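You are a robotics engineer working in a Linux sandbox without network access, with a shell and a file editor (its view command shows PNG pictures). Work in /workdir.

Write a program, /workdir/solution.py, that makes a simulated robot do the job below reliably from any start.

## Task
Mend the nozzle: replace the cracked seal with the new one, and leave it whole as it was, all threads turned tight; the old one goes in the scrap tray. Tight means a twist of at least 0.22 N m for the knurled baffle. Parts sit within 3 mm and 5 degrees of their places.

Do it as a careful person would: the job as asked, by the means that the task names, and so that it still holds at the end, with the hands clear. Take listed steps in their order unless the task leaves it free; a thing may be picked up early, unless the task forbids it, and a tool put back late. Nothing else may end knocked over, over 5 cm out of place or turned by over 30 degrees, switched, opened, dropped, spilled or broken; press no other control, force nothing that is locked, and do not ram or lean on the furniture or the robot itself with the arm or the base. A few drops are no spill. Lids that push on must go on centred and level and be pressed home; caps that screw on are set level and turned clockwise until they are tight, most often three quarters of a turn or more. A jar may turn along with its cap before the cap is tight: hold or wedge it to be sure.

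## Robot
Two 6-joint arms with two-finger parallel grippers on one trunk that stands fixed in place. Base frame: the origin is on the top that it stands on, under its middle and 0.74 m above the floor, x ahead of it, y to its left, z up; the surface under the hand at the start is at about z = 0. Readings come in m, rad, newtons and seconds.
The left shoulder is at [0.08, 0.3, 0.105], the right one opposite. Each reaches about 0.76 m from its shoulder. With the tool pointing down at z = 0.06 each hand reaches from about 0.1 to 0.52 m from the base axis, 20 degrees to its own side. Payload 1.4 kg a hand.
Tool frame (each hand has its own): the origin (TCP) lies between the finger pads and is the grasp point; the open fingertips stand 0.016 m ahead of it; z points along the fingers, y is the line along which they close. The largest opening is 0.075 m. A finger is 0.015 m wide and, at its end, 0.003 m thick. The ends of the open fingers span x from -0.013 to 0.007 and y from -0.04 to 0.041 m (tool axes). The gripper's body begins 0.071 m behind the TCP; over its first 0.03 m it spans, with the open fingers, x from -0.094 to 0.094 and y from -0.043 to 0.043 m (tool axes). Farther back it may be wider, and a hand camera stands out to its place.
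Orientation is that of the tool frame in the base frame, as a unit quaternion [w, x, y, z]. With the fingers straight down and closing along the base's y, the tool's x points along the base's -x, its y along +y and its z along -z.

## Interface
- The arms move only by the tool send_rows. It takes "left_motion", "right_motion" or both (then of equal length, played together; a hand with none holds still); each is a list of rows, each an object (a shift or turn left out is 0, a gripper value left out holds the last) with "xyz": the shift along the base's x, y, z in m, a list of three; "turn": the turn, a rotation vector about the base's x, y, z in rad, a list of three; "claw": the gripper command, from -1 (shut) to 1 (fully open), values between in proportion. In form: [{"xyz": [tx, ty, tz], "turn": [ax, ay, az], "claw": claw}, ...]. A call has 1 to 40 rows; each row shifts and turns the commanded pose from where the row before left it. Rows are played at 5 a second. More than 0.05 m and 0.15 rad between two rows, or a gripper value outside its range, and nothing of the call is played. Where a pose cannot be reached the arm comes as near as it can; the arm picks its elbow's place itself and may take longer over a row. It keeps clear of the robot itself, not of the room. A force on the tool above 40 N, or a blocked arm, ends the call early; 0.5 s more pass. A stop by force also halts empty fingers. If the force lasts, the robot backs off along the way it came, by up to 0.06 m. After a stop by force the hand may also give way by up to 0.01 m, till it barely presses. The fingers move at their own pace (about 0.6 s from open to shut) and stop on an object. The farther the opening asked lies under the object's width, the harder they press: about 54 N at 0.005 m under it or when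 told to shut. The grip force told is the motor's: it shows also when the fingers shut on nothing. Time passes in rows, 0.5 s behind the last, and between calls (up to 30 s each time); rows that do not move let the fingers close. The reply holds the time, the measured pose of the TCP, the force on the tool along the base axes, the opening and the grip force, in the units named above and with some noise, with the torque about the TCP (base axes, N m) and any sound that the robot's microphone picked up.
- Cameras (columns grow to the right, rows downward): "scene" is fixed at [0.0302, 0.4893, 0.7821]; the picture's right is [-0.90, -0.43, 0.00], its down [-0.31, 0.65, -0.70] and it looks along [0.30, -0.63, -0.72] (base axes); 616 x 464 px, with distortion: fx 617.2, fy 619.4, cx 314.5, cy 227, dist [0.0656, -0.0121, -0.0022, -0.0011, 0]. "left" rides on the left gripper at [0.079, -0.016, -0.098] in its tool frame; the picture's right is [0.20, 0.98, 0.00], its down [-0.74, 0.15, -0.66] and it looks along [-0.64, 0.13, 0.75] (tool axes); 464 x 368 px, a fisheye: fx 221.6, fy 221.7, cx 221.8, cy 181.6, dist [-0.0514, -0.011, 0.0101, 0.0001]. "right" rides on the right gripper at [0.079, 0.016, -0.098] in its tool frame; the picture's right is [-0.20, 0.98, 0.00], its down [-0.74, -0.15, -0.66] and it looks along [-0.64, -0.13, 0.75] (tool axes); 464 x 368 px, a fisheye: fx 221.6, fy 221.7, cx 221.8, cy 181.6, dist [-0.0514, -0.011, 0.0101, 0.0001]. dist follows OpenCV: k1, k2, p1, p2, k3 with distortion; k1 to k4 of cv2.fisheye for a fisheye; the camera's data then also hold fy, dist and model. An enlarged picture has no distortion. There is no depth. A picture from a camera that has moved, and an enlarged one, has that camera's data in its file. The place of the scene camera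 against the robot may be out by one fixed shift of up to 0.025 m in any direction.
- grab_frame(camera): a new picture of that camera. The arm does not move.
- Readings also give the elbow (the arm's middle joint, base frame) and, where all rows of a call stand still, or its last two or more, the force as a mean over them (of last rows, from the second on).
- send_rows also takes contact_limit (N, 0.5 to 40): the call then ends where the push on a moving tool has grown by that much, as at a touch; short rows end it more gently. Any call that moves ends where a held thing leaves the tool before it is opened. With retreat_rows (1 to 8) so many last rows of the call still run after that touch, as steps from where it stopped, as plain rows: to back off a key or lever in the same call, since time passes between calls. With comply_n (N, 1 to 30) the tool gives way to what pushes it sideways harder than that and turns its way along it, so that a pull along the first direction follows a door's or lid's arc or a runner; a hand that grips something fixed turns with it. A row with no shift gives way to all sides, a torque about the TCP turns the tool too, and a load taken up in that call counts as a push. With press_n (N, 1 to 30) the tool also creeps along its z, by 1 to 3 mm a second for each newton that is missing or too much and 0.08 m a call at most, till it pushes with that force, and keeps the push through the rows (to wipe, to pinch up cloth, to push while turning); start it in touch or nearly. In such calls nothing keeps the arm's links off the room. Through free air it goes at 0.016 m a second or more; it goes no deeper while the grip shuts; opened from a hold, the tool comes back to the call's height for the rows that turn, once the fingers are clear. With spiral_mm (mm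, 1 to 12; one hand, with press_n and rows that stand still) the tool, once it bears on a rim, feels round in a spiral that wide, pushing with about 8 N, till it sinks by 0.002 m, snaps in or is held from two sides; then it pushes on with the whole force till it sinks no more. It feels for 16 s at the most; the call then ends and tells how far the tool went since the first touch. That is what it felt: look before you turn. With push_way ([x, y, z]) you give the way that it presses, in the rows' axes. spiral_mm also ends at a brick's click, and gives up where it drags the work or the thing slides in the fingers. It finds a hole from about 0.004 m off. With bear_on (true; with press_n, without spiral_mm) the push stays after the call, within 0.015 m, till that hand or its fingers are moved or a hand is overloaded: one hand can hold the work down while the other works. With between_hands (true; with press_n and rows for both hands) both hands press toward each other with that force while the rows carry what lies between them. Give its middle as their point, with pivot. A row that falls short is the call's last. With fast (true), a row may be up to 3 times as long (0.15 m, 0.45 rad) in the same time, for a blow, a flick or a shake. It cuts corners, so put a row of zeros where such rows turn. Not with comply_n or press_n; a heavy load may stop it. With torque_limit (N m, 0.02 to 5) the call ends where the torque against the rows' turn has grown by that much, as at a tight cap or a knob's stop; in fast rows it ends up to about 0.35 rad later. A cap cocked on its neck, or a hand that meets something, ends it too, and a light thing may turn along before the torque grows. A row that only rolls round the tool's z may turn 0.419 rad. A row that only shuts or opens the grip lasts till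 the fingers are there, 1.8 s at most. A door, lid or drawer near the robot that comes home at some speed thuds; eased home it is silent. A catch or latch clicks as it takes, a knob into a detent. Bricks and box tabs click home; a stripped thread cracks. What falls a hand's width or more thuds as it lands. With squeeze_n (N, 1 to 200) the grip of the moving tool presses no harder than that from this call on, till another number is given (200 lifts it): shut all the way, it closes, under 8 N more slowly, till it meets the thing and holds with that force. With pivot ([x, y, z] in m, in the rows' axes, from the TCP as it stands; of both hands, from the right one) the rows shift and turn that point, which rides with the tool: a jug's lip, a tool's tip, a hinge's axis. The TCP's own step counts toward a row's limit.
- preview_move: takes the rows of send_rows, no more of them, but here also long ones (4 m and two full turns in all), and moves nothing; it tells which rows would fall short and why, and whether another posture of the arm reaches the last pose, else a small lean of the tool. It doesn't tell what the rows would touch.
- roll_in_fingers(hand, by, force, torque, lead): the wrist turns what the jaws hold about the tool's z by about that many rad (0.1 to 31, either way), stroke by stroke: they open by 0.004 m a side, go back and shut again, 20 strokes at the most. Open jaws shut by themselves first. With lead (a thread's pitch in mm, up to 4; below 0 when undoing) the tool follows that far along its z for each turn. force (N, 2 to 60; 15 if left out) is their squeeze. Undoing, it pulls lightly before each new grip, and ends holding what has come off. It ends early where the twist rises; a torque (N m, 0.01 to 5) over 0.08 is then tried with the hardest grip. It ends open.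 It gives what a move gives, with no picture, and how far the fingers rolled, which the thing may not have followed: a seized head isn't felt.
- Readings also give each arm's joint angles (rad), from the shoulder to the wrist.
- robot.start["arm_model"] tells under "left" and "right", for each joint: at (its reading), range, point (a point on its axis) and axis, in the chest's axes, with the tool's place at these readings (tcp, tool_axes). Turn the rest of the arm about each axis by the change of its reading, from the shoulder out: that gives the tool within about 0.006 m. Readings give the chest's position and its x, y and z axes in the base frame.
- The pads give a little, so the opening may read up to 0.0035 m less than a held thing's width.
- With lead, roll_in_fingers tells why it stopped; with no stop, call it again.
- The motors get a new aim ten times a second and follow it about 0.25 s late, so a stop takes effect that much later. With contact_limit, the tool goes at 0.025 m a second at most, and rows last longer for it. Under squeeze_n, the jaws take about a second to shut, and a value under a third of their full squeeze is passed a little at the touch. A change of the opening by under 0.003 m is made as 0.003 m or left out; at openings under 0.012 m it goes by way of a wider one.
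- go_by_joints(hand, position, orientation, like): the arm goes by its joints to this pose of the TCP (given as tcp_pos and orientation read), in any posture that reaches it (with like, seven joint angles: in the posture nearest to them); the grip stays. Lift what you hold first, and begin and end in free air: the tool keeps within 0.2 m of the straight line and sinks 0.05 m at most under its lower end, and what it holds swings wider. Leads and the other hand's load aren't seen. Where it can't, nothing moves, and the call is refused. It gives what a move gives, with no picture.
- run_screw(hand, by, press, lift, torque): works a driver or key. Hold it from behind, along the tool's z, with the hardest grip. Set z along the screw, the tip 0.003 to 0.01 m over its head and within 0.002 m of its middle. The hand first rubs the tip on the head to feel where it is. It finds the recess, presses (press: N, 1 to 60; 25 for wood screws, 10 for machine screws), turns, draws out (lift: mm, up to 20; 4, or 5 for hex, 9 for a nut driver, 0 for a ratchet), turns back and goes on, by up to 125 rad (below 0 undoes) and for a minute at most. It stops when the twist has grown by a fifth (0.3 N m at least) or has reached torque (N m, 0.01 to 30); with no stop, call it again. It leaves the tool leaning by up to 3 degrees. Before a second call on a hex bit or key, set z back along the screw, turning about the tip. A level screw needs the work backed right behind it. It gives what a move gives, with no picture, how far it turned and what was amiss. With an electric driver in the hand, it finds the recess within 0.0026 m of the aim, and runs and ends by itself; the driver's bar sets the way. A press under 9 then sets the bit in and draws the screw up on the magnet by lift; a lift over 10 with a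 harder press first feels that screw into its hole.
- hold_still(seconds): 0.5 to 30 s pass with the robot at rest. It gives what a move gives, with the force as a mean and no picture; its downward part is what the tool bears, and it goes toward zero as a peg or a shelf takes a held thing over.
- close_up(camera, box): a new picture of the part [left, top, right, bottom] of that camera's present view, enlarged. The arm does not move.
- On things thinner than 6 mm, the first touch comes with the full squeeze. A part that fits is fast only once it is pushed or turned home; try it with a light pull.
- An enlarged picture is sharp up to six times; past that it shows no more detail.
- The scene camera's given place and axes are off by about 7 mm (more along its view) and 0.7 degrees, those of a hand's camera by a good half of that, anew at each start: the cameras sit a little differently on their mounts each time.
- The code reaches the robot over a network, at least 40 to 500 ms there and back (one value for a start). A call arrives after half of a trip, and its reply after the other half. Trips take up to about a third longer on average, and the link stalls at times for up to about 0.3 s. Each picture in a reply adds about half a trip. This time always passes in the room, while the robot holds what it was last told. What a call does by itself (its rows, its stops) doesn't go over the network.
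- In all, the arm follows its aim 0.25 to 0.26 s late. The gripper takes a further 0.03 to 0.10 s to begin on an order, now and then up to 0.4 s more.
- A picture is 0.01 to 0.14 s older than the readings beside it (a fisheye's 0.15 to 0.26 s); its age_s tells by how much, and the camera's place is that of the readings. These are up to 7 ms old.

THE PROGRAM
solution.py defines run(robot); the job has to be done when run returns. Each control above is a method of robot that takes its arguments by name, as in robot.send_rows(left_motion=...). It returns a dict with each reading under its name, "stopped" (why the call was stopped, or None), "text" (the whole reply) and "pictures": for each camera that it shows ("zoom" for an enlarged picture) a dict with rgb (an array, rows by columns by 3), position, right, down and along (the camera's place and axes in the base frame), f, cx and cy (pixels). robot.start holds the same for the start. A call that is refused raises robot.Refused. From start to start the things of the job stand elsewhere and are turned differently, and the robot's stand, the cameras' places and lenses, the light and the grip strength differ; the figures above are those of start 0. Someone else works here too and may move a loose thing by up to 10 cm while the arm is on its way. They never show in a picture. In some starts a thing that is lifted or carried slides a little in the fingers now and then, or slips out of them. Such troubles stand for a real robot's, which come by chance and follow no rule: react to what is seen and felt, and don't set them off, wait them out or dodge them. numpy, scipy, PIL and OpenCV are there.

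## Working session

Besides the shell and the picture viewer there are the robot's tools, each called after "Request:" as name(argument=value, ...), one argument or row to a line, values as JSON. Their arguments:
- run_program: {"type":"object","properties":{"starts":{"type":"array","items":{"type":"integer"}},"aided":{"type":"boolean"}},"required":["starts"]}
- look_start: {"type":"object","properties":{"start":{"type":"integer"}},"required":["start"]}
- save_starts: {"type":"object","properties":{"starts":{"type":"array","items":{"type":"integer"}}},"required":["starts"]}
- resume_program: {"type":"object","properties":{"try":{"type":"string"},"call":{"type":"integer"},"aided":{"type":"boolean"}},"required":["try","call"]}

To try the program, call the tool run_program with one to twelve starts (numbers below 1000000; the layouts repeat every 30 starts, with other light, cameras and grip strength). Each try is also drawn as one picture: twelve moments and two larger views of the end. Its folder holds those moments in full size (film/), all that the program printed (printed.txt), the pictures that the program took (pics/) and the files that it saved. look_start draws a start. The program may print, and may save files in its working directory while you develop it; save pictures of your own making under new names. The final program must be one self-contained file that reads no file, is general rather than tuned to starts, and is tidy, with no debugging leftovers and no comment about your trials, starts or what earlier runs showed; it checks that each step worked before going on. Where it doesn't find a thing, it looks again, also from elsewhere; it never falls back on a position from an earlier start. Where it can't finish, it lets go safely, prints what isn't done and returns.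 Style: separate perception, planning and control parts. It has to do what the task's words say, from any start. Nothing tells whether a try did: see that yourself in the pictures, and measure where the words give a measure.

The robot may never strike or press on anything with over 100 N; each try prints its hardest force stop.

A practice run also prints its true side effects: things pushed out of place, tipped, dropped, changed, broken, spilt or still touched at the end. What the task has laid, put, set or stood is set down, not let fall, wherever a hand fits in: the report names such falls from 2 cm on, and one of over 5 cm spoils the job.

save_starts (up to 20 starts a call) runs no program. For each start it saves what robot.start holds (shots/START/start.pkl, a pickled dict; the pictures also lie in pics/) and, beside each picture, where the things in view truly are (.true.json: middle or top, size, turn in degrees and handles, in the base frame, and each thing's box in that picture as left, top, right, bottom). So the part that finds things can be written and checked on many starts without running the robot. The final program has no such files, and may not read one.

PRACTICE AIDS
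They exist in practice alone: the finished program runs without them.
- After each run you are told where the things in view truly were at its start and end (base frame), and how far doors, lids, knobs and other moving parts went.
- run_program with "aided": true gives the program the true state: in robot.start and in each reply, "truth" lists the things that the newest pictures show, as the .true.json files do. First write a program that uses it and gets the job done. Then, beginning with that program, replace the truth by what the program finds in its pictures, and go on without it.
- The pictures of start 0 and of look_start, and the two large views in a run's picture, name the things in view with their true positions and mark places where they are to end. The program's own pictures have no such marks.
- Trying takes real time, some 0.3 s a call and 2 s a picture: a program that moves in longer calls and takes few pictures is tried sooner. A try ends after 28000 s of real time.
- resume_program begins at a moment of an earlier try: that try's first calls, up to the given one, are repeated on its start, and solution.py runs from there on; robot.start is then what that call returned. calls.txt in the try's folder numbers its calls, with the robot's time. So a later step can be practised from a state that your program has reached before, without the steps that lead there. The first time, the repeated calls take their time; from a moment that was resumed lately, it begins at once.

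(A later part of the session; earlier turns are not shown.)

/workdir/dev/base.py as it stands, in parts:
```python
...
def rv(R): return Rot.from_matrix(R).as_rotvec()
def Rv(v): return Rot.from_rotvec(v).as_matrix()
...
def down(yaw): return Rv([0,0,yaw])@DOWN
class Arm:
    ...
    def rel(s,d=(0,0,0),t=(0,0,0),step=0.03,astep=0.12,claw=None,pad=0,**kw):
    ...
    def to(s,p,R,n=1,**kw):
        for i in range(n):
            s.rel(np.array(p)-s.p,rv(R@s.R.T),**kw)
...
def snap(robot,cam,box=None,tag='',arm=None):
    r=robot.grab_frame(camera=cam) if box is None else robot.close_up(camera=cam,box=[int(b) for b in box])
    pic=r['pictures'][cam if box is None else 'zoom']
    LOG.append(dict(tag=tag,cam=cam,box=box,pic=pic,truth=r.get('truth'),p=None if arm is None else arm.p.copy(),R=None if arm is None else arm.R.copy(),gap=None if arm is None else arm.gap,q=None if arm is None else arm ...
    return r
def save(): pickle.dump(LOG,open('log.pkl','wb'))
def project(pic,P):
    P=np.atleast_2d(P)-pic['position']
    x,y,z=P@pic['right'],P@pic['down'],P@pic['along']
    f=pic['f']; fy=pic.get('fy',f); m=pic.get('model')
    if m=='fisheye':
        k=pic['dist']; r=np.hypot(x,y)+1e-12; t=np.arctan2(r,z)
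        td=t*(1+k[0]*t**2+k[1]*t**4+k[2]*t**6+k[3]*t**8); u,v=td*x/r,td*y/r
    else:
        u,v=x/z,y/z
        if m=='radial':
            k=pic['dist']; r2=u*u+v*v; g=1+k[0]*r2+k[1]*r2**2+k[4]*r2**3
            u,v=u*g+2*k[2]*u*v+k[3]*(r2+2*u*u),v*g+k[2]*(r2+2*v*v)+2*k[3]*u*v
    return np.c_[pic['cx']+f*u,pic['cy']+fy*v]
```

View /workdir/tmp/a.png

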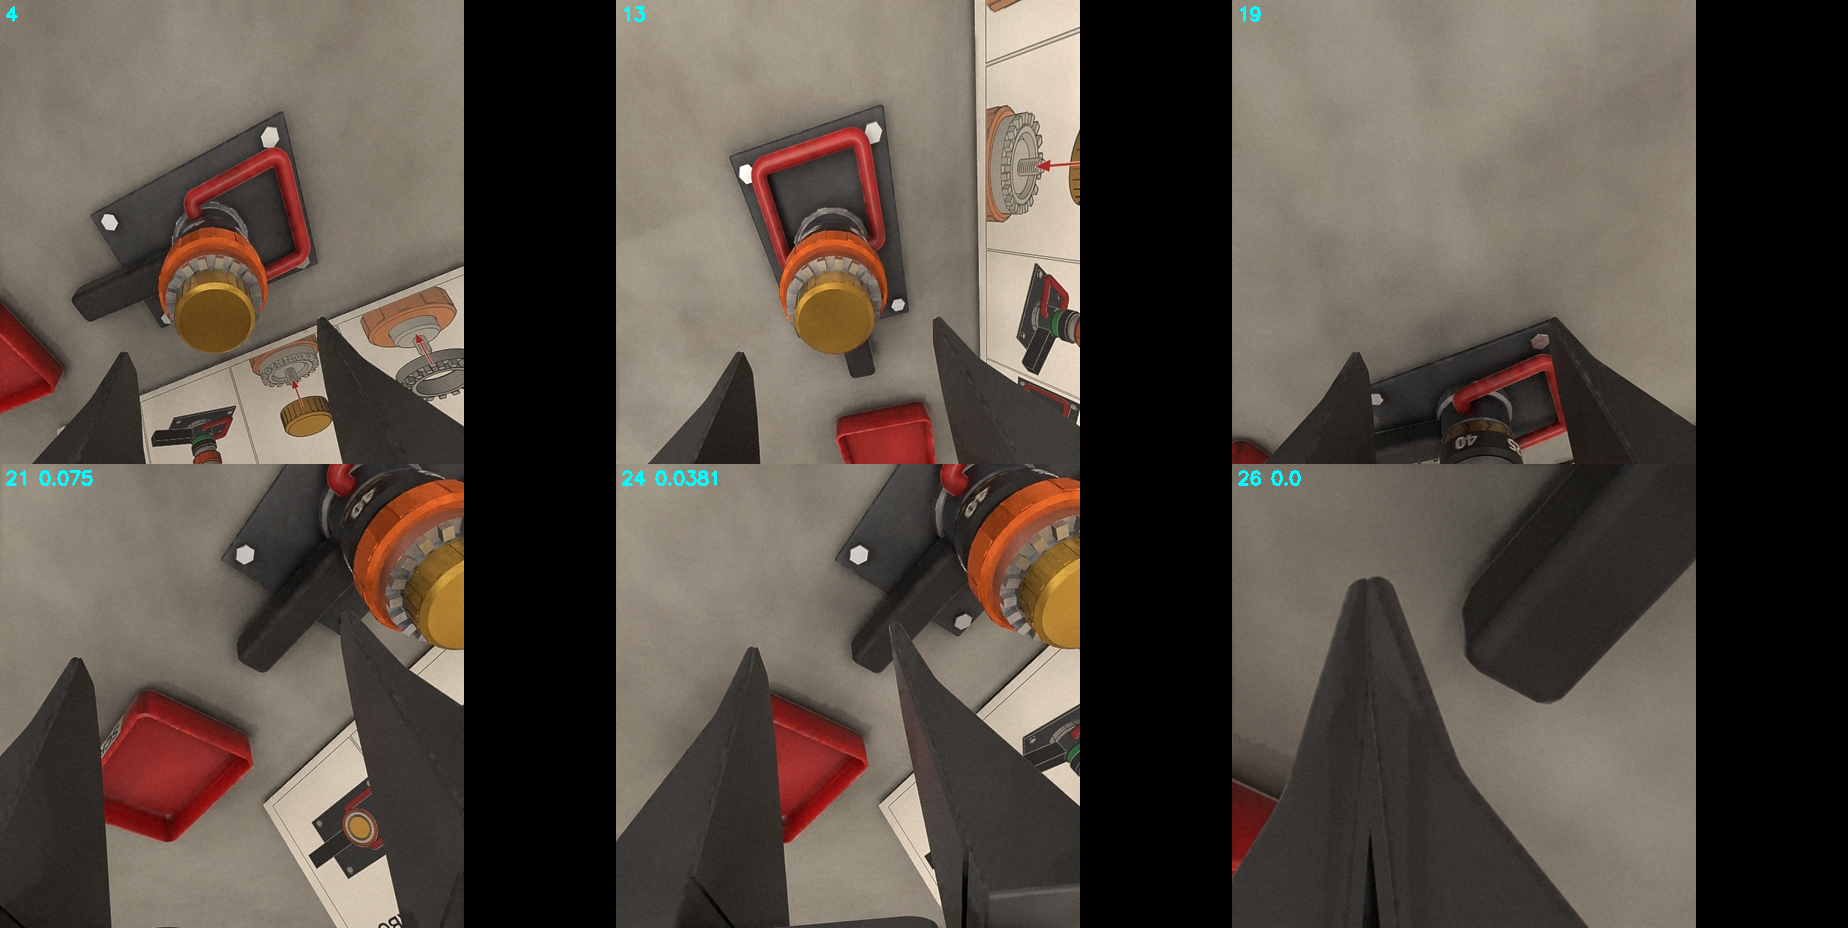

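```bash
cd /workdir; cat > dev/vis.py <<'E'
from scipy.ndimage import map_coordinates
def pose(R=np.eye(3),p=(0,0,0)):
    T=np.eye(4); T[:3,:3]=R; T[:3,3]=p; return T
def inv(T): return pose(T[:3,:3].T,-T[:3,:3].T@T[:3,3])
def apply(T,P): return np.asarray(P)@T[:3,:3].T+T[:3,3]
def twist(x): return pose(Rv(x[3:]),x[:3])
def untwist(T): return np.r_[T[:3,3],rv(T[:3,:3])]
def unit(v): return v/(np.linalg.norm(v,axis=-1,keepdims=True)+1e-12)
class View:
    def __init__(s,pic):
        s.pic=pic; s.rgb=pic['rgb']; s.h,s.w=s.rgb.shape[:2]
        U,_,Vt=np.linalg.svd(np.c_[pic['right'],pic['down'],pic['along']])
        s.T=pose(U@Vt,pic['position'])
        s.lens=dict(pic,position=np.zeros(3),right=np.eye(3)[0],down=np.eye(3)[1],along=np.eye(3)[2])
        s.im=cv2.GaussianBlur(s.rgb.astype(np.float32),(0,0),0.7)
        s.mask=None
    def px(s,P): return project(s.lens,P)
    def sample(s,uv):
        uv=np.asarray(uv,np.float32); f=uv.reshape(len(uv),-1,2)
        return cv2.remap(s.im,f[...,0],f[...,1],cv2.INTER_LINEAR,borderMode=cv2.BORDER_REPLICATE).reshape(*uv.shape[:-1],3)
ANY=(0,0,0); DARK=(-.577,-.577,-.577); LIGHT=(.577,.577,.577); RED=(1,-.8,-.2); ORANGE=(.7,0,-.7); GOLD=(.4,.4,-.8); GREEN=(-.9,.9,0)
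def edges(C,T,r,out,cue):
    n=len(C); b=lambda v: np.broadcast_to(v,(n,3))
    return np.c_[C,b(T),np.full(n,r),b(out),b(cue)]
def line(a,b,r,out,cue,step=0.003,n=None):
    a,b=np.array(a,float),np.array(b,float); n=n or max(2,int(np.linalg.norm(b-a)/step))
    return edges(a+np.linspace(0.5/n,1-0.5/n,n)[:,None]*(b-a),unit(b-a),r,out,cue)
def hits_tube(eye,P,r,z0,z1,bore=0):
    d=P-eye
    a=d[:,0]**2+d[:,1]**2+1e-15; b=eye[0]*d[:,0]+eye[1]*d[:,1]; c=eye[0]**2+eye[1]**2
    disc=b*b-a*(c-r*r); sq=np.sqrt(np.maximum(disc,0))
    dz=np.where(abs(d[:,2])<1e-9,1e-9,d[:,2]); ta,tb=(z0-eye[2])/dz,(z1-eye[2])/dz
    lo=np.maximum(np.maximum((-b-sq)/a,np.minimum(ta,tb)),0); hi=np.minimum(np.minimum((-b+sq)/a,np.maximum(ta,tb)),1)
    rr=lambda t: a*t*t+2*b*t+c
    return (disc>0)&(hi>lo)&(np.maximum(rr(lo),rr(hi))>bore*bore)
def hits_box(eye,P,lo,hi):
    d=P-eye; d=np.where(abs(d)<1e-9,1e-9,d); ta,tb=(np.array(lo)-eye)/d,(np.array(hi)-eye)/d
    return np.minimum(np.maximum(ta,tb).min(1),1)>np.maximum(np.minimum(ta,tb).max(1),0)
class Lathe:
    """profile: (r, z, cue) corners, from the bottom inside round the outside to the top inside; cue None: no edge"""
    def __init__(s,profile,z=0.,n=48):
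        s.rz=np.array([p[:2] for p in profile],float)/1000+[0,z]; s.cue=[p[2] for p in profile]; s.n=n
        s.bore=min(s.rz[0,0],s.rz[-1,0])
    def outline(s,eye,full=False):
        out=[]; rz=s.rz; k=len(rz); d=unit(np.roll(rz,-1,0)-rz); N=np.c_[d[:,1],-d[:,0]]
        az=np.arctan2(eye[1],eye[0]); re=np.hypot(eye[0],eye[1])
        a=az+(np.arange(s.n)+.5)*2*np.pi/s.n; e=np.c_[np.cos(a),np.sin(a),0*a]; t=np.c_[-e[:,1],e[:,0],0*a]
        for i in range(k):
            r,z=rz[i]; cue=s.cue[i]
            if cue is None or r==0: continue
            C=e*r+[0,0,z]; n0=e*N[i-1,0]+[0,0,N[i-1,1]]; n1=e*N[i,0]+[0,0,N[i,1]]
            f0=((eye-C)*n0).sum(1); f1=((eye-C)*n1).sum(1)
            ok=(f0*f1<0)&(d[i-1,0]*d[i,1]-d[i-1,1]*d[i,0]>0)
            o=np.where((f0<0)[:,None],n0*abs(f1)[:,None]+n1*abs(f0)[:,None],n0*abs(f1)[:,None]+n1*abs(f0)[:,None])
            E=edges(C,t,0,unit(o),cue); out.append(np.c_[E,ok])
            j=(i+1)%k
            if j and s.cue[j] is not None and N[i,0]>0.9 and rz[j,1]-z>0.003:
                c=(r*N[i,0]-(eye[2]-z)*N[i,1])/(re*N[i,0]+1e-12)
                for sg in (-1,1):
                    b=az+sg*np.arccos(np.clip(c,-1,1)); u=np.array([np.cos(b),np.sin(b),0])
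                    E=line(u*r+[0,0,z],u*rz[j,0]+[0,0,rz[j,1]],0,u,cue,n=int(round(rz[j,1]-z,3)/0.003)+1)
                    out.append(np.c_[E,np.full(len(E),abs(c)<1)])
        return np.vstack(out) if out else np.zeros((0,14))
    def hides(s,eye,P,grow=-0.0004):
        h=np.zeros(len(P),bool)
        for (r0,z0),(r1,z1) in zip(s.rz[:-1],s.rz[1:]):
            if z1-z0>0.0005: h|=hits_tube(eye,P,min(r0,r1)+grow,z0-grow*(z0==s.rz[:,1].min()),z1+grow*(z1==s.rz[:,1].max()),max(s.bore-grow,0) if s.bore else 0)
        return h
class Model:
    def __init__(s,lathes=(),fixed=None,boxes=()): s.lathes=list(lathes); s.fixed=fixed; s.boxes=boxes
    def outline(s,eye):
        E=[l.outline(eye) for l in s.lathes]; own=np.concatenate([np.full(len(e),i) for i,e in enumerate(E)]+[np.zeros(0)])
        if s.fixed is not None: E.append(np.c_[s.fixed,np.ones(len(s.fixed))]); own=np.r_[own,np.full(len(s.fixed),-1)]
        E=np.vstack(E); C,T=E[:,:3],E[:,3:6]
        n=unit(np.cross(T,C-eye)); n*=np.where((n*E[:,7:10]).sum(1)<0,-1,1)[:,None]
        P=C+E[:,6:7]*n; ok=E[:,13]>0
        for i,l in enumerate(s.lathes): ok&=~l.hides(eye,P)
        for lo,hi in s.boxes: ok&=~hits_box(eye,P,lo,hi)
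        return P,T,n,E[:,10:13],ok,own
def trace(view,T,P,Tn,n,cue,ok,reach):
    """look for each outline point's edge along its normal"""
    uv=view.px(apply(T,P)); t=unit(view.px(apply(T,P+Tn*1e-4))-uv); m=np.c_[t[:,1],-t[:,0]]
    m*=np.sign(((view.px(apply(T,P+n*1e-4))-uv)*m).sum(1))[:,None]
    ok=ok&(uv[:,0]>3)&(uv[:,1]>3)&(uv[:,0]<view.w-4)&(uv[:,1]<view.h-4)&(apply(T,P)[:,2]>0.02)
    if view.mask is not None:
        q=np.clip(uv,0,[view.w-1,view.h-1]).astype(int); ok&=~view.mask[q[:,1],q[:,0]]
    s=np.arange(-reach-1.5,reach+1.51,0.5)
    G=uv[:,None,None]+m[:,None,None]*s[None,:,None,None]+t[:,None,None]*np.array([-1.5,0,1.5])[None,None,:,None]
    c=view.sample(G).mean(2)
    g=(c[:,:-4]-c[:,4:]); s=s[2:-2]
    ref=cv2.blur(c.mean(2),(9,1))[:,2:-2,None]*0.5+0.5*view.level if hasattr(view,'level') else np.median(view.im)
    g=g/ref
    e=np.where(cue.any(1)[:,None],(g*cue[:,None]).sum(2),np.linalg.norm(g,axis=2))
    peak=np.zeros_like(e,bool); peak[:,1:-1]=(e[:,1:-1]>=e[:,:-2])&(e[:,1:-1]>e[:,2:])&(e[:,1:-1]>0.05)
    sc=np.where(peak,np.sqrt(np.clip(e,0,0.6))*np.exp(-0.5*(s/reach)**2),0); k=np.clip(sc.argmax(1),1,len(s)-2); i=np.arange(len(e))
    a,b,d=e[i,k-1],e[i,k],e[i,k+1]; off=s[k]+0.25*(a-d)/np.minimum(a-2*b+d,-1e-9)
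    found=ok&(sc.max(1)>0)
    return uv,m,np.where(found,off,0),np.where(found,np.clip(b/0.2,0,1),0),ok
def fit(view,model,T0,sigma,reaches=(10,6,4,3,2,2),T=None,pivot=(0,0,0),hidden=None):
    T=T0.copy() if T is None else T.copy(); A=pose(p=pivot); W=np.diag(1/np.array(sigma,float)**2) if np.ndim(sigma)==1 else np.linalg.inv(sigma)
    for reach in reaches:
        P,Tn,n,cue,ok,own=model.outline(inv(T)[:3,3])
        if hidden: ok&=~hidden(apply(T,P))
        uv,m,off,w0,ok=trace(view,T,P,Tn,n,cue,ok,reach)
        J=np.stack([((view.px(apply(T@A@twist(d*1e-5)@inv(A),P))-uv)*m).sum(1)/1e-5 for d in np.eye(6)],1)
        x0=untwist(inv(A)@inv(T0)@T@A); dx=np.zeros(6)
        for c in (reach*1.2,reach*.8,reach*.6,reach*.6):
            r=off-J@dx; w=w0*np.clip(1-(r/c)**2,0,1)**2/max(1,reach/3)**2
            H=J.T@(J*w[:,None]); dx=np.linalg.solve(H+W,J.T@(w*off)-W@x0)
        T=T@A@twist(dx)@inv(A)
    r=off-J@dx; good=(w0>0)&(abs(r)<1)
    return dict(T=T,H=H,score=(w0*good).sum()/max(ok.sum(),1),n=int(good.sum()),rms=np.sqrt(np.mean(r[good]**2)) if good.any() else 9,uv=uv,m=m,off=off,w=w0,ok=ok,good=good,own=own)
def draw(view,f,k=2):
    im=cv2.resize(view.rgb[:,:,::-1],None,fx=k,fy=k,interpolation=cv2.INTER_CUBIC)
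    for f in (f if isinstance(f,list) else [f]):
      for p,o,g in zip(f['uv'],f['ok'],f['good']):
        if o: cv2.circle(im,tuple((((p+.5)*k-.5)*16).astype(int)),16,(0,255,0) if g else (255,0,255),-1,cv2.LINE_AA,4)
    return im
E
cat > dev/shapes.py <<'E'
D=dict(px=68.5,py=48.5,pz=2,pr=1.5,bx=-59,by=32.5,bz=17,bz0=24,br=5,gx=108,gy=9,gz=22,gr=3,sr=28.5,sz0=73.5,sz1=90,so=3,kr=18.3,kz=120.7,ko=1.3)
def nozzle(D,stack=True):
    d={k:v/1000 for k,v in D.items()}; F=[]; g=lambda k:d[k]
    x,y,z=g('px'),g('py'),g('pz')
    for s in (-1,1):
        F.append(line((-x,s*y,z),(x,s*y,z),g('pr'),(0,s,0),DARK,n=36)); F.append(line((s*x,-y,z),(s*x,y,z),g('pr'),(s,0,0),DARK,n=26))
        bz=lambda u: g('bz0')+(g('bz')-g('bz0'))*u/g('bx')
        F.append(line((g('bx'),-.025,g('bz')),(g('bx'),.025,g('bz')),g('br'),(s,0,0),RED,n=14))
        for q in (-1,1): F.append(line((-.05,s*g('by'),bz(-.05)),(-.01,s*g('by'),bz(-.01)),g('br'),(0,q,0),RED,n=12))
    L=[Lathe([(0,4,None),(27,4,None),(27,12,None),(24,12,None),(24,36,None),(22.5,36,None),(22.5,47,None),(26,47,None),(26,62,None),(0,62,None)])]
    if stack:
        L.append(Lathe([(0,62,None),(22,62,None),(22,D['sz0']-D['so'],None),(D['sr']-D['so'],D['sz0']-D['so'],ORANGE),(D['sr'],D['sz0'],ORANGE),(D['sr'],D['sz1'],ORANGE),(D['sr']-D['so'],94,ORANGE),(24,94,None),(24,106,None),(0,106,None)]))
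        L.append(Lathe([(0,106,None),(D['kr'],106,GOLD),(D['kr'],D['kz'],GOLD),(D['kr']-D['ko'],122,GOLD),(0,122,None)]))
    return Model(L,np.vstack(F),[((0.02,-0.012,0.008),(0.112,0.012,0.03))])
E
cat > tmp/cal1.py <<'E'
exec(open('dev/base.py').read()+open('dev/vis.py').read()+open('dev/shapes.py').read())
import itertools
def acquire(v,M,Tw):
    T0=inv(v.T)@Tw; best=None
    for dx,dy in itertools.product((-.016,-.008,0,.008,.016),repeat=2):
        f=fit(v,M,T0,[.02]*3+[.06]*3,T=T0@pose(p=(dx,dy,0)),reaches=(14,10,6,4,3,2),pivot=(0,0,.1))
        if best is None or f['score']>best['score']: best=f
    return best
if __name__=='__main__':
  M=nozzle(D); data=[]
  for st,xy,yaw in ((29,(.23,-.115),-90),(3,(.315,-.131),-45),(10,(.28,-.065),-90)):
    L=pickle.load(open(f'runs/007_start{st}/log.pkl','rb')); Tw=pose(Rv([0,0,np.radians(yaw)]),(*xy,0))
    for i,l in enumerate(L[:18]):
        v=View(l['pic']); f=acquire(v,M,Tw); data.append((st,i,l,Tw,f['T']))
        print(st,i,round(f['score'],2),f['n'],round(f['rms'],2),end=' | ')
        if st==3 and i in(4,11): cv2.imwrite(f'tmp/f{i}.png',draw(v,f))
  pickle.dump(data,open('tmp/cal1.pkl','wb'))
  cv2.imwrite('tmp/a.png',np.hstack([cv2.imread('tmp/f4.png')[150:750,100:750],cv2.imread('tmp/f11.png')[150:750,100:750]]))
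E
time python3 tmp/cal1.py
```

```text
29 0 0.79 199 0.4 | 29 1 0.7 177 0.38 | 29 2 0.78 199 0.4 | 29 3 0.7 171 0.36 | 29 4 0.79 202 0.44 | 29 5 0.75 200 0.36 | 29 6 0.71 180 0.37 | 29 7 0.75 201 0.47 | 29 8 0.71 178 0.35 | 29 9 0.74 172 0.37 | 29 10 0.75 192 0.4 | 29 11 0.77 168 0.4 | 29 12 0.74 202 0.37 | 29 13 0.68 190 0.35 | 29 14 0.72 177 0.4 | 29 15 0.73 189 0.37 | 29 16 0.63 159 0.3 | 29 17 0.68 168 0.31 | 3 0 0.78 209 0.44 | 3 1 0.75 204 0.43 | 3 2 0.77 207 0.44 | 3 3 0.71 191 0.43 | 3 4 0.79 213 0.45 | 3 5 0.74 205 0.38 | 3 6 0.77 206 0.44 | 3 7 0.72 195 0.47 | 3 8 0.78 214 0.44 | 3 9 0.72 185 0.34 | 3 10 0.78 210 0.44 | 3 11 0.77 199 0.42 | 3 12 0.71 198 0.37 | 3 13 0.69 199 0.35 | 3 14 0.78 211 0.41 | 3 15 0.68 185 0.34 | 3 16 0.69 186 0.46 | 3 17 0.7 188 0.4 | 10 0 0.77 192 0.38 | 10 1 0.77 188 0.41 | 10 2 0.78 196 0.37 | 10 3 0.7 166 0.34 | 10 4 0.77 196 0.36 | 10 5 0.77 195 0.37 | 10 6 0.78 196 0.39 | 10 7 0.68 171 0.36 | 10 8 0.76 193 0.37 | 10 9 0.73 169 0.36 | 10 10 0.78 196 0.35 | 10 11 0.77 168 0.32 | 10 12 0.77 204 0.4 | 10 13 0.7 193 0.4 | 10 14 0.73 175 0.37 | 10 15 0.7 180 0.37 | 10 16 0.65 164 0.34 | 10 17 0.74 186 0.43 | 
real	1m23.058s
user	1m23.459s
sys	0m0.868s
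```

View /workdir/tmp/a.png

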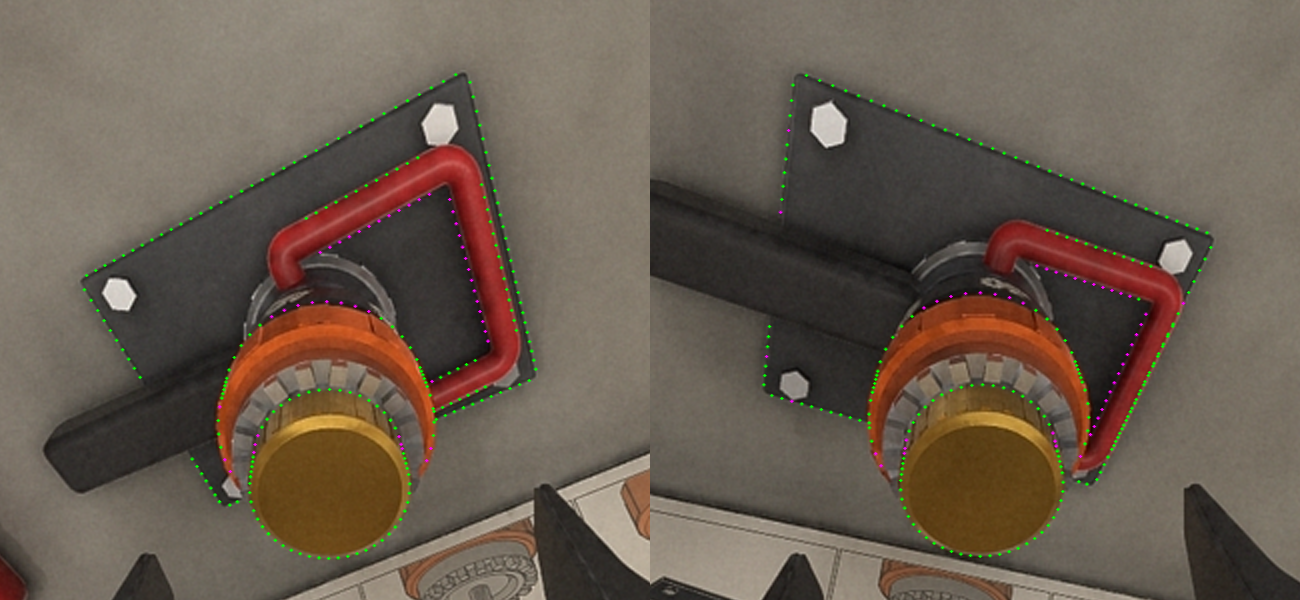

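```bash
cd /workdir; cat > dev/shapes.py <<'E'
D=dict(px=68.5,py=48.5,pz=2,pr=1.5,bx=-59,by=32.5,bz=17,bz0=24,br=4.5,sr=28.5,sz0=73.5,sz1=90,so=3,so1=3,sb=3,kr=18.3,kz=120.7,ko=1.3,hx=59,hy=41,hz=8,hr=6,a0=0,a1=0,a2=0,a3=0,fr=26,fz=59,br0=24,ch=12,cr=27)
def nozzle(D,stack=True,side=False):
    d={k:v/1000 for k,v in D.items()}; F=[]; g=lambda k:d[k]
    x,y,z=g('px'),g('py'),g('pz')
    for s in (-1,1):
        F.append(line((-x,s*y,z),(x,s*y,z),g('pr'),(0,s,0),DARK,n=36)); F.append(line((s*x,-y,z),(s*x,y,z),g('pr'),(s,0,0),DARK,n=26))
        bz=lambda u: g('bz0')+(g('bz')-g('bz0'))*u/g('bx')
        F.append(line((g('bx'),-.025,g('bz')),(g('bx'),.025,g('bz')),g('br'),(s,0,0),RED,n=14))
        for q in (-1,1): F.append(line((-.05,s*g('by'),bz(-.05)),(-.01,s*g('by'),bz(-.01)),g('br'),(0,q,0),RED,n=12))
    L=[Lathe([(0,4,None),(27,4,None),(27,12,None),(24,12,None),(24,36,None),(22.5,36,None),(22.5,47,None),(26,47,None),(26,62,None),(0,62,None)])]
    if stack:
        L.append(Lathe([(0,62,None),(22,62,None),(22,D['sz0']-D['sb'],None),(D['sr']-D['so'],D['sz0']-D['sb'],ORANGE),(D['sr'],D['sz0'],ORANGE),(D['sr'],D['sz1'],ORANGE),(D['sr']-D['so1'],94,ORANGE),(24,94,None),(24,106,None),(0,106,None)]))
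        L.append(Lathe([(0,106,None),(D['kr'],106,GOLD),(D['kr'],D['kz'],GOLD),(D['kr']-D['ko'],122,GOLD),(0,122,None)]))
    return Model(L,np.vstack(F),[((0.02,-0.012,0.008),(0.112,0.012,0.03))])
E
cat > dev/calib.py <<'E'
def calibrate(views,build,D,keys,iters=4,sig=2.0,show=True):
    """views: list of [view,T,tag]; build(D,tag)->Model"""
    D=dict(D); D0=dict(D)
    for it in range(iters):
        A=np.eye(len(keys))/sig**2; b=np.array([D0[k]-D[k] for k in keys])/sig**2; sc=[]
        for it_ in views:
            v,T,tag=it_[:3]; M=build(D,tag)
            f=fit(v,M,T,[.02]*3+[.06]*3,reaches=(4,3,2)); T=it_[1]=f['T']; eye=inv(T)[:3,3]; sc.append((f['score'],f['rms']))
            P,Tn,n,cue,ok,own=M.outline(eye); reach=4 if it<2 else 2
            uv,m,off,w,ok=trace(v,T,P,Tn,n,cue,ok,reach); w=w*np.clip(1-(off/reach)**2,0,1)**2
            J=np.stack([((v.px(apply(T@twist(d*1e-5),P))-uv)*m).sum(1)/1e-5 for d in np.eye(6)],1)
            S=[]
            for k in keys:
                P2=build(dict(D,**{k:D[k]+0.001}),tag).outline(eye)[0]
                S.append(((v.px(apply(T,P2))-uv)*m).sum(1)/0.001 if len(P2)==len(P) else 0*off)
            S=np.nan_to_num(np.stack(S,1)); S[w==0]=0
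            Hp=J.T@(J*w[:,None])+np.diag([1e3]*3+[100]*3); C=J.T@(S*w[:,None])
            A+=S.T@(S*w[:,None])-C.T@np.linalg.solve(Hp,C); b+=S.T@(w*off)-C.T@np.linalg.solve(Hp,J.T@(w*off))
        x=np.linalg.solve(A,b)
        for k,d in zip(keys,x): D[k]+=d
        if show: print(it,np.mean(sc,0))
    sd=np.sqrt(np.diag(np.linalg.inv(A)))
    print(', '.join(f'{k}={D[k]:.2f}({s:.2f})' for k,s in zip(keys,sd)))
    return D
E
cat > tmp/cal2.py <<'E'
exec(open('dev/base.py').read()+open('dev/vis.py').read()+open('dev/shapes.py').read()+open('dev/calib.py').read())
import itertools
data=pickle.load(open('tmp/cal1.pkl','rb'))
views=[[View(l['pic']),T,0] for st,i,l,Tw,T in data if i in (1,3,5,7,9,11,12,13,15,17)]
M=nozzle(D)
sv=[]
for st,xy,yaw,g in ((16,(.23,-.065),-90,[-0.0096,0.0035,0.0158,-0.0027,-0.0016,0.0125]),(3,(.315,-.131),-45,[0.0206,-0.016,0.0084,-0.0034,-0.0024,-0.0051]),(10,(.28,-.065),-90,[0.0004,-0.0124,0.0104,-0.0052,0.0081,-0.0073])):
    L=pickle.load(open(f'runs/005_start{st}/log.pkl','rb')); Tw=pose(Rv(g[3:])@Rv([0,0,np.radians(yaw)]),np.array([*xy,0])+g[:3])
    for l in L[:2]:
        v=View(l['pic']); f=fit(v,M,inv(v.T)@Tw,[.01]*3+[.01]*3); print(f['score']); sv.append([v,f['T'],0])
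keys='px py pz pr bx by bz bz0 br sr sz0 sz1 so so1 sb kr kz ko'.split()
D=calibrate(views+sv+sv+sv,lambda D,t:nozzle(D),D,keys,iters=5)
pickle.dump(D,open('tmp/D.pkl','wb'))
M=nozzle(D)
ims=[draw(v,fit(v,M,T,[.01]*6,reaches=(3,2)),k=2) for v,T,_ in (sv[1],sv[2])]
cv2.imwrite('tmp/a.png',np.hstack([ims[0][:,350:1050],ims[1][:,300:1000]]))
E
time python3 tmp/cal2.py
```

```text
0.5688736473574763
0.3739400642410305
0.5940633860615212
0.38912810347378257
0.6742163967746443
0.5617720994580176
0 [0.6607 0.4185]
1 [0.8507 0.3277]
2 [0.8587 0.2968]
3 [0.8565 0.297 ]
4 [0.8598 0.2981]
px=68.69(0.33), py=48.50(0.25), pz=0.62(0.45), pr=2.01(0.12), bx=-60.64(0.24), by=33.35(0.13), bz=15.05(0.38), bz0=23.34(0.37), br=4.77(0.02), sr=29.00(0.12), sz0=75.56(0.16), sz1=91.19(0.12), so=3.93(0.17), so1=2.21(0.20), sb=4.13(0.13), kr=18.74(0.08), kz=118.89(0.10), ko=2.49(0.10)
real	0m20.416s
user	0m20.407s
sys	0m0.160s
```

View /workdir/tmp/a.png

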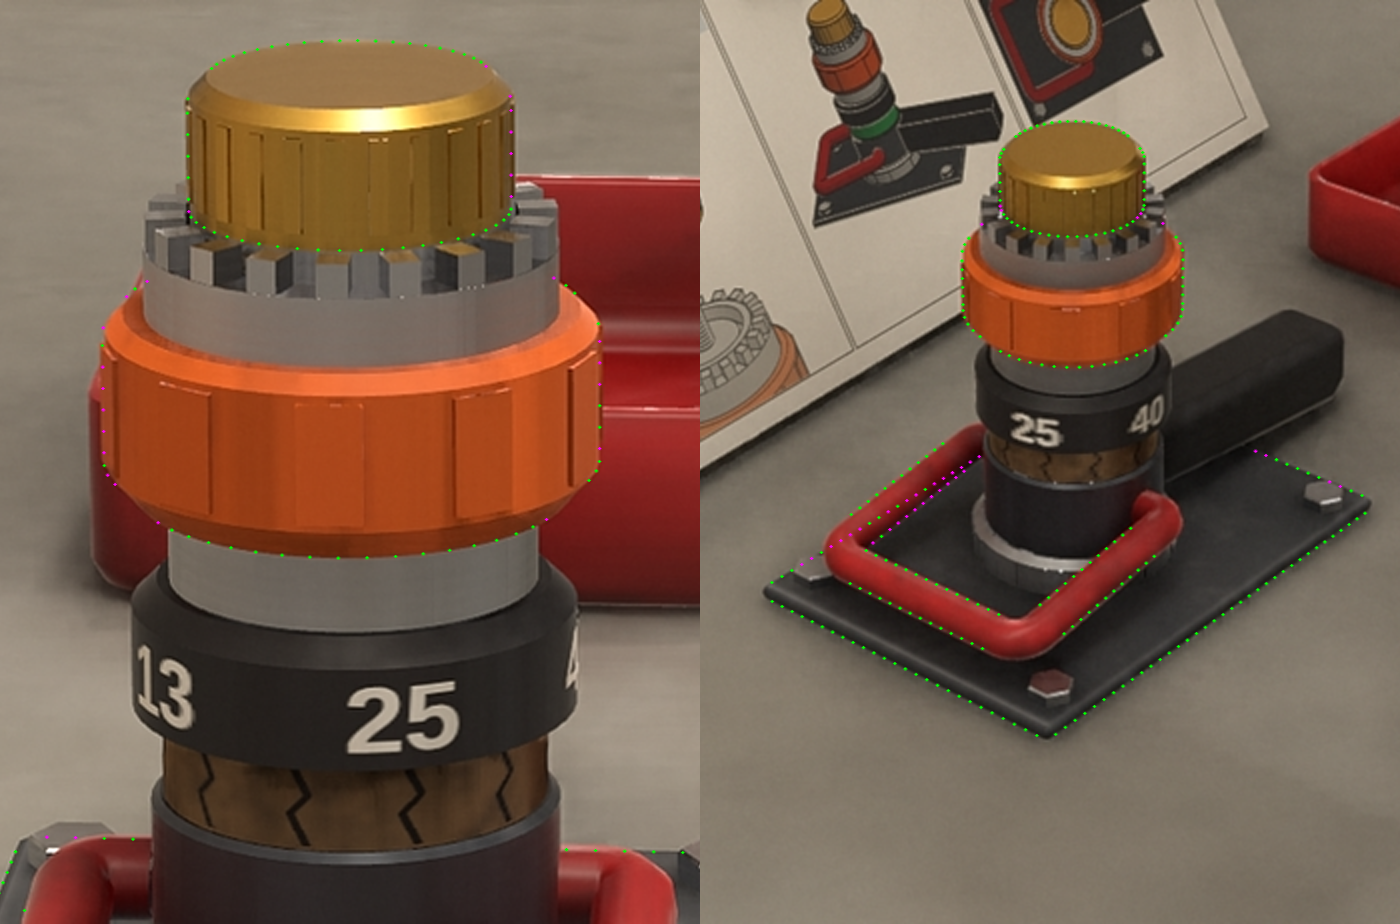

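```bash
cd /workdir; sed -i "s/^keys=.*/D=dict(pickle.load(open('tmp\/D.pkl','rb')),px=68,py=48,pz=2,pr=2); keys='bx by bz bz0 br sr sz0 sz1 so so1 sb kr kz ko'.split()/" tmp/cal2.py; python3 tmp/cal2.py | tail -2
cat > tmp/arm1.py <<'E'
exec(open('dev/base.py').read()+open('dev/vis.py').read()+open('dev/shapes.py').read())
D=pickle.load(open('tmp/D.pkl','rb')); M=nozzle(D); M0=nozzle(D); 
data=pickle.load(open('tmp/cal1.pkl','rb')); out=[]
M0.lathes=[Lathe([(r*1000,z*1000,None) for r,z in l.rz]) for l in M0.lathes]
for st,i,l,Tw,T in data:
    v=View(l['pic']); f=fit(v,M,T,[.02]*3+[.06]*3,reaches=(4,3,2,2)); f0=fit(v,M0,f['T'],[.02]*3+[.06]*3,reaches=(4,3,2,2))
    Tt=pose(l['R'],l['p']); mount=inv(Tt)@v.T
    true=Tw@inv(f['T'])@inv(mount); true0=Tw@inv(f0['T'])@inv(mount)
    out.append((st,i,l['q'],Tt,mount,Tw,f['T'],f['H']))
    if st!=10: print(st,i,'dp',((true[:3,3]-Tt[:3,3])*1000).round(1),'dR(tool)',np.degrees(rv(Tt[:3,:3].T@true[:3,:3])).round(2),'| plate only',((true0[:3,3]-true[:3,3])*1000).round(1),np.degrees(rv(true[:3,:3].T@true0[:3,:3])).round(2),round(f['score'],2))
print(mount)
pickle.dump(out,open('tmp/arm1.pkl','wb'))
E
python3 tmp/arm1.py
```

```text
4 [0.8584 0.296 ]
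bx=-60.03(0.02), by=33.02(0.02), bz=16.21(0.05), bz0=24.41(0.10), br=4.72(0.01), sr=28.73(0.02), sz0=76.02(0.08), sz1=91.47(0.09), so=3.90(0.20), so1=2.08(0.15), sb=4.17(0.13), kr=18.55(0.02), kz=118.92(0.08), ko=2.58(0.07)
29 0 dp [-4.5  4.9  2.6] dR(tool) [ 0.15 -2.26 -3.34] | plate only [ 1.9  4.9 -0.1] [0.49 1.7  0.06] 0.84
29 1 dp [-4.3  4.3  2.5] dR(tool) [ 0.25 -2.13 -3.38] | plate only [ 2.1  5.9 -0.4] [0.71 2.18 0.08] 0.83
29 2 dp [-3.4  4.2  2.6] dR(tool) [ 0.22 -2.27 -3.17] | plate only [ 1.8  4.8 -0.1] [0.49 1.63 0.06] 0.87
29 3 dp [-3.8  4.   2.5] dR(tool) [ 0.22 -2.18 -3.37] | plate only [-0.1  0.2 -0.2] [0.05 0.01 0.01] 0.85
29 4 dp [-3.9  4.3  2.6] dR(tool) [ 0.15 -2.21 -3.25] | plate only [ 1.7  4.6 -0.3] [0.52 1.63 0.06] 0.83
29 5 dp [-4.   4.5  2. ] dR(tool) [ 0.19 -2.18 -3.27] | plate only [0.2 0.7 0.1] [0.09 0.25 0.01] 0.89
29 6 dp [-3.6  4.   2.6] dR(tool) [ 0.2  -2.13 -3.13] | plate only [ 1.6  5.  -0.5] [0.65 1.71 0.08] 0.82
29 7 dp [-5.1  4.5  2.6] dR(tool) [-0.   -2.14 -3.43] | plate only [-0.2 -1.8  0.3] [-0.33 -0.48 -0.07] 0.89
29 8 dp [-3.2  3.8  2.3] dR(tool) [ 0.22 -2.2  -3.05] | plate only [ 1.8  5.6 -0.6] [0.7  1.92 0.08] 0.82
29 9 dp [-3.5  4.2  3. ] dR(tool) [ 0.33 -2.29 -3.39] | plate only [0.  0.7 0. ] [0.15 0.21 0.  ] 0.89
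29 10 dp [-3.3  4.3  2.5] dR(tool) [ 0.04 -2.19 -3.14] | plate only [ 1.4  4.2 -0.2] [0.52 1.41 0.08] 0.86
29 11 dp [-2.7  6.6  2.6] dR(tool) [ 1.68 -1.86 -3.09] | plate only [-0.7  0.2 -0.3] [0.26 0.08 0.  ] 0.85
29 12 dp [-6.4  3.9  3. ] dR(tool) [-1.31 -1.51 -3.48] | plate only [0.5 0.2 0.1] [0.03 0.19 0.  ] 0.92
29 13 dp [-7.8  3.9  4.7] dR(tool) [-2.12 -0.06 -3.23] | plate only [ 0.3 -0.2  0.1] [-0.    0.12 -0.  ] 0.93
29 14 dp [-1.7  3.2  1.9] dR(tool) [ 0.58 -2.27 -3.47] | plate only [0.5 0.6 0. ] [-0.02  0.26  0.03] 0.84
29 15 dp [-4.8  5.3  2.3] dR(tool) [-0.21 -2.01 -2.76] | plate only [0.4 1.1 0.2] [ 0.1   0.39 -0.03] 0.88
29 16 dp [-4.6  3.5  4. ] dR(tool) [ 0.28 -2.1  -3.45] | plate only [ 2.2  7.3 -1.7] [ 1.04  2.48 -0.  ] 0.84
29 17 dp [-3.9  4.4  2.2] dR(tool) [-0.01 -2.45 -3.31] | plate only [0.1 0.8 0. ] [0.12 0.21 0.06] 0.82
3 0 dp [ 3.7  2.9 -7.7] dR(tool) [-2.   -0.29  0.16] | plate only [ 0.6 -0.3  0.2] [-0.18  0.15 -0.03] 0.94
3 1 dp [ 3.8  2.2 -7.4] dR(tool) [-1.9  -0.2   0.13] | plate only [ 0.4 -0.2  0.3] [-0.11  0.12 -0.03] 0.94
3 2 dp [ 4.   2.1 -7.8] dR(tool) [-1.85 -0.27  0.11] | plate only [ 0.3 -0.1  0.3] [-0.09  0.08 -0.02] 0.94
3 3 dp [ 4.3  1.3 -8. ] dR(tool) [-1.88 -0.12  0.24] | plate only [0.2 0.5 0.1] [0.11 0.17 0.01] 0.91
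3 4 dp [ 4.3  2.  -7.9] dR(tool) [-1.83 -0.26  0.16] | plate only [ 0.3 -0.2  0.3] [-0.1   0.09 -0.02] 0.94
3 5 dp [ 4.4  1.8 -7.7] dR(tool) [-1.91 -0.22  0.24] | plate only [0.2 0.  0.2] [-0.03  0.07 -0.01] 0.93
3 6 dp [ 3.9  1.9 -8. ] dR(tool) [-1.87 -0.05  0.23] | plate only [ 0.3 -0.1  0.2] [-0.07  0.12 -0.02] 0.94
3 7 dp [ 3.9  2.1 -7.8] dR(tool) [-1.89  0.01  0.15] | plate only [ 0.  -0.1  0.1] [-0.03  0.01 -0.  ] 0.94
3 8 dp [ 3.9  2.4 -8. ] dR(tool) [-1.93 -0.21  0.22] | plate only [ 0.1 -0.   0.3] [-0.02  0.03 -0.01] 0.94
3 9 dp [ 4.   2.4 -7.5] dR(tool) [-1.92 -0.42  0.16] | plate only [-0.8  1.   0.3] [ 0.47 -0.02  0.06] 0.94
3 10 dp [ 4.5  1.2 -8.1] dR(tool) [-1.85 -0.12  0.25] | plate only [ 0.1 -0.1  0.2] [-0.05  0.04 -0.01] 0.94
3 11 dp [ 1.4  5.7 -9.1] dR(tool) [-1.49 -1.03  0.19] | plate only [0.2 0.2 0.2] [-0.03  0.12 -0.01] 0.92
3 12 dp [ 3.2 -1.9 -6.9] dR(tool) [-1.72  1.01  0.13] | plate only [ 0.  -0.3  0.1] [-0.13  0.03 -0.01] 0.95
3 13 dp [-0.4 -4.5 -6.1] dR(tool) [-0.88  1.77  0.01] | plate only [0.1 0.2 0.1] [ 0.06 -0.04 -0.01] 0.96
3 14 dp [ 5.1  1.8 -7.1] dR(tool) [-1.78 -0.65  0.4 ] | plate only [-0.2  0.3  0.2] [0.15 0.02 0.01] 0.93
3 15 dp [ 4.4  0.2 -8.2] dR(tool) [-2.06  0.1   0.44] | plate only [ 0.3 -0.   0.2] [-0.06  0.1  -0.03] 0.94
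3 16 dp [ 4.2  2.6 -6.6] dR(tool) [-1.73  0.01  0.03] | plate only [ 0.4 -0.1  0.2] [-0.12  0.13 -0.01] 0.95
3 17 dp [ 3.6  2.7 -7.8] dR(tool) [-2.04 -0.48  0.14] | plate only [0.5 0.6 0.3] [0.09 0.29 0.02] 0.9
[[-0.2037 -0.7376 -0.6438  0.0787]
 [ 0.979  -0.1541 -0.1332  0.016 ]
 [-0.001  -0.6575  0.7535 -0.0981]
 [ 0.      0.      0.      1.    ]]
```

```bash
cd /workdir; cat > dev/kin.py <<'E'
class Chain:
    def __init__(s,start,side):
        m=start['arm_model'][side]; use=[i for i,a in enumerate(m['axis']) if any(a)]; s.use=use
        chest=pose(np.array(start['chest axes']).T,start['chest position'])
        s.q0=np.array(m['at'])[use]; s.range=np.array(m['range'])[use]
        s.point=apply(chest,np.array(m['point'])[use]); s.axis=unit(np.array(m['axis'])[use])@chest[:3,:3].T
        U,_,Vt=np.linalg.svd(np.array(m['tool_axes']).T); s.T0=chest@pose(U@Vt,m['tcp'])
    def fk(s,q):
        T=np.eye(4); P=[]; A=[]
        for p,a,d in zip(s.point,s.axis,q-s.q0):
            P.append(apply(T,p)); A.append(T[:3,:3]@a); R=Rv(a*d); T=T@pose(R,p-R@p)
        return T@s.T0,np.array(P),np.array(A)
E
cat > tmp/arm2.py <<'E'
exec(open('dev/base.py').read()+open('dev/vis.py').read()+open('dev/kin.py').read())
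from scipy.optimize import least_squares
O=pickle.load(open('tmp/arm1.pkl','rb'))
for S in (29,3,10):
    ch=Chain(pickle.load(open(f'shots/{S}/start.pkl','rb')),'right'); obs=[o for o in O if o[0]==S]
    print('fk err',np.round([np.linalg.norm(ch.fk(o[2][ch.use])[0][:3,3]-o[3][:3,3])*1000 for o in obs],1))
    def err(x):
        out=[]
        for st,i,q,Tt,mount,Tw,T,H in obs:
            q=q[ch.use]; true=ch.fk(q+x[:6])[0]@inv(ch.fk(q)[0])@Tt
            pred=inv(true@mount@twist(x[6:12]))@Tw@twist(np.r_[x[12:15],0,0,x[15]])
            A=pose(p=(0,0,0.1)); out.append(untwist(inv(A)@inv(T)@pred@A))
        return np.array(out)
    s=least_squares(lambda x: np.r_[(err(x)/([4e-4]*3+[.002]*3)).ravel(),x/([.03]*6+[.003]*3+[.005]*3+[.001,.001,.001,.001])],np.zeros(16))
    print(S,'dq',np.degrees(s.x[:6]).round(2),'mount',(s.x[6:9]*1000).round(1),np.degrees(s.x[9:12]).round(2),'noz',(s.x[12:15]*1000).round(1))
    e=err(s.x); print((e[:,:3].T*1000).round(1)); print(np.degrees(e[:,3:].T).round(2))
E
python3 tmp/arm2.py
```

```text
fk err [0.2 0.4 0.3 0.3 0.3 0.5 0.3 0.7 0.2 0.5 0.8 0.6 0.2 0.5 0.3 0.3 0.4 0.5]
29 dq [ 0.68 -0.85  1.15 -2.79 -0.48 -2.6 ] mount [-0.5  3.5 -5.4] [ 0.18 -0.43 -0.46] noz [-0.3  6.5  0.7]
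[[-0.6  0.   0.1 -0.1 -0.1  0.1  0.4 -0.2  0.5 -0.1 -0.  -0.1 -0.2  0.8  0.2 -0.1  0.4 -1. ]
 [-0.6 -0.4  0.5 -0.3  0.  -0.1  0.2 -0.3  0.6 -0.6  0.5 -0.  -0.6 -0.3  1.2  0.1 -0.2 -0.8]
 [-0.1 -0.2 -0.   0.3 -0.1 -0.9 -0.1 -0.1 -0.4  0.3 -0.2 -0.1 -0.1  0.9 -0.3 -0.5  0.5  1.1]]
[[ 0.03  0.01  0.07  0.03  0.02  0.01 -0.01  0.07  0.01 -0.04 -0.06  0.    0.    0.08  0.2  -0.23  0.11  0.02]
 [ 0.03 -0.13  0.   -0.08 -0.01 -0.05 -0.09 -0.08 -0.03  0.1   0.04 -0.14  0.08  0.17 -0.01 -0.07 -0.23  0.3 ]
 [ 0.08  0.11 -0.09  0.1  -0.02 -0.   -0.14  0.15 -0.23  0.12 -0.13 -0.18  0.21 -0.06 -0.19 -0.14  0.11  0.02]]
fk err [0.3 0.5 0.7 0.3 0.3 0.2 0.4 0.4 0.5 0.6 0.6 0.3 0.7 0.5 0.3 0.4 0.4 0.4]
3 dq [-0.61 -0.2   1.24 -1.26 -1.85 -0.44] mount [-1.6  2.6  5.9] [0.05 0.03 0.05] noz [0.4 1.6 0.5]
[[-1.  -0.4 -0.1  1.1  0.2  0.  -0.2 -0.2 -0.5 -0.6  0.8 -0.4 -0.2 -0.1  1.2  0.8 -0.4 -0.1]
 [ 0.3  0.1 -0.  -0.3  0.2  0.1 -0.3  0.1  0.2  0.1 -0.2 -0.5  0.  -0.3  0.2 -0.5 -0.1  0.6]
 [-0.   0.4 -0.1 -0.2 -0.1 -0.1 -0.2 -0.2 -0.2  0.4 -0.4 -0.6  0.1  0.4  0.3 -0.2  0.2  0.7]]
[[ 0.11 -0.01  0.05 -0.08  0.05  0.03 -0.15 -0.03 -0.    0.06 -0.07 -0.24 -0.    0.07  0.13  0.02 -0.25  0.31]
 [ 0.06 -0.02 -0.08 -0.02 -0.1  -0.01 -0.02 -0.03  0.02  0.02 -0.06 -0.04  0.06  0.03 -0.13  0.14 -0.06  0.06]
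 [ 0.03  0.06  0.08 -0.05  0.03 -0.05 -0.03  0.04 -0.03  0.03 -0.06  0.    0.06  0.18 -0.28 -0.22  0.14  0.05]]
fk err [0.4 0.2 0.3 0.6 0.4 0.1 0.1 0.4 0.3 0.2 0.6 0.4 0.5 0.5 0.3 0.3 0.6 0.3]
10 dq [ 0.18 -0.14  1.1  -0.81  1.25  2.31] mount [-2.7  4.7  0.9] [-0.56 -0.33 -0.13] noz [0.3 1.  0.2]
[[ 0.4  0.6  0.   0.2  0.  -0.1 -0.1 -0.1 -0.6 -1.  -0.2  0.8 -0.2  0.3  0.3  0.3 -0.1 -0.6]
 [ 0.4  0.3  0.3  0.1  0.2  0.4  0.2  0.1 -0.1 -0.7 -0.6 -0.2 -0.4 -0.5  0.8  0.6 -0.7 -0.3]
 [ 0.2  0.2 -0.2 -0.  -0.2  0.1 -0.6  0.   0.   0.5 -0.6 -0.4 -0.2  0.3  0.4 -0.1  0.1  0.6]]
[[-0.08 -0.1  -0.03 -0.    0.06  0.08  0.01  0.15  0.09 -0.01 -0.04 -0.09 -0.06 -0.01  0.16 -0.05 -0.08  0.12]
 [ 0.07 -0.03 -0.02 -0.07 -0.07 -0.01 -0.14 -0.04 -0.01  0.07 -0.16 -0.1  -0.02  0.04 -0.05  0.18 -0.2   0.45]
 [-0.24 -0.2  -0.07  0.05 -0.08 -0.06 -0.06  0.1   0.03  0.1   0.15 -0.16  0.18  0.24 -0.21 -0.16  0.15  0.19]]
```

```bash
cd /workdir; cat > dev/e4.py <<'E'
def run(robot):
    a=Arm(robot,'right'); pic=robot.start['pictures']['scene']
    a.to([0.3,-0.28,0.165],down(0))
    P=np.array([0.15,-0.03,0.10])
    a.to([0.15,-0.2,0.165],down(0.8)); a.to([0.13,-0.06,0.165],down(1.2))
    def shot():
        u,v=project(pic,a.p+[0,0,0.025])[0]; w=52
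        snap(robot,'scene',[u-w,v-w*.75,u+w,v+w*.75],arm=a)
    a.to([0.3,-0.2,0.165],down(0.0));a.to([0.34,-0.06,0.16],down(0.0),n=2); a.rel(pad=2); shot()
    a.to([0.34,-0.06,0.16],down(0.5),n=2); a.rel(pad=2); shot()
    a.to([0.34,-0.06,0.16],down(1.57),n=2); a.rel(pad=2); shot()
    a.rel(claw=-1,pad=4); shot()
    a.to([0.3,-0.25,0.165],down(0.0)); a.to([0.25,-0.45,0.16],down(-0.7))
    for c in (1,0.6,0.2,-0.2,-0.6):
        a.rel(claw=c,pad=4); snap(robot,'right',[132,120,332,250],arm=a,tag=str(a.gap))
    snap(robot,'right')
    save()
E
cat dev/base.py dev/e4.py > solution.py
```

```text
(no output)
```

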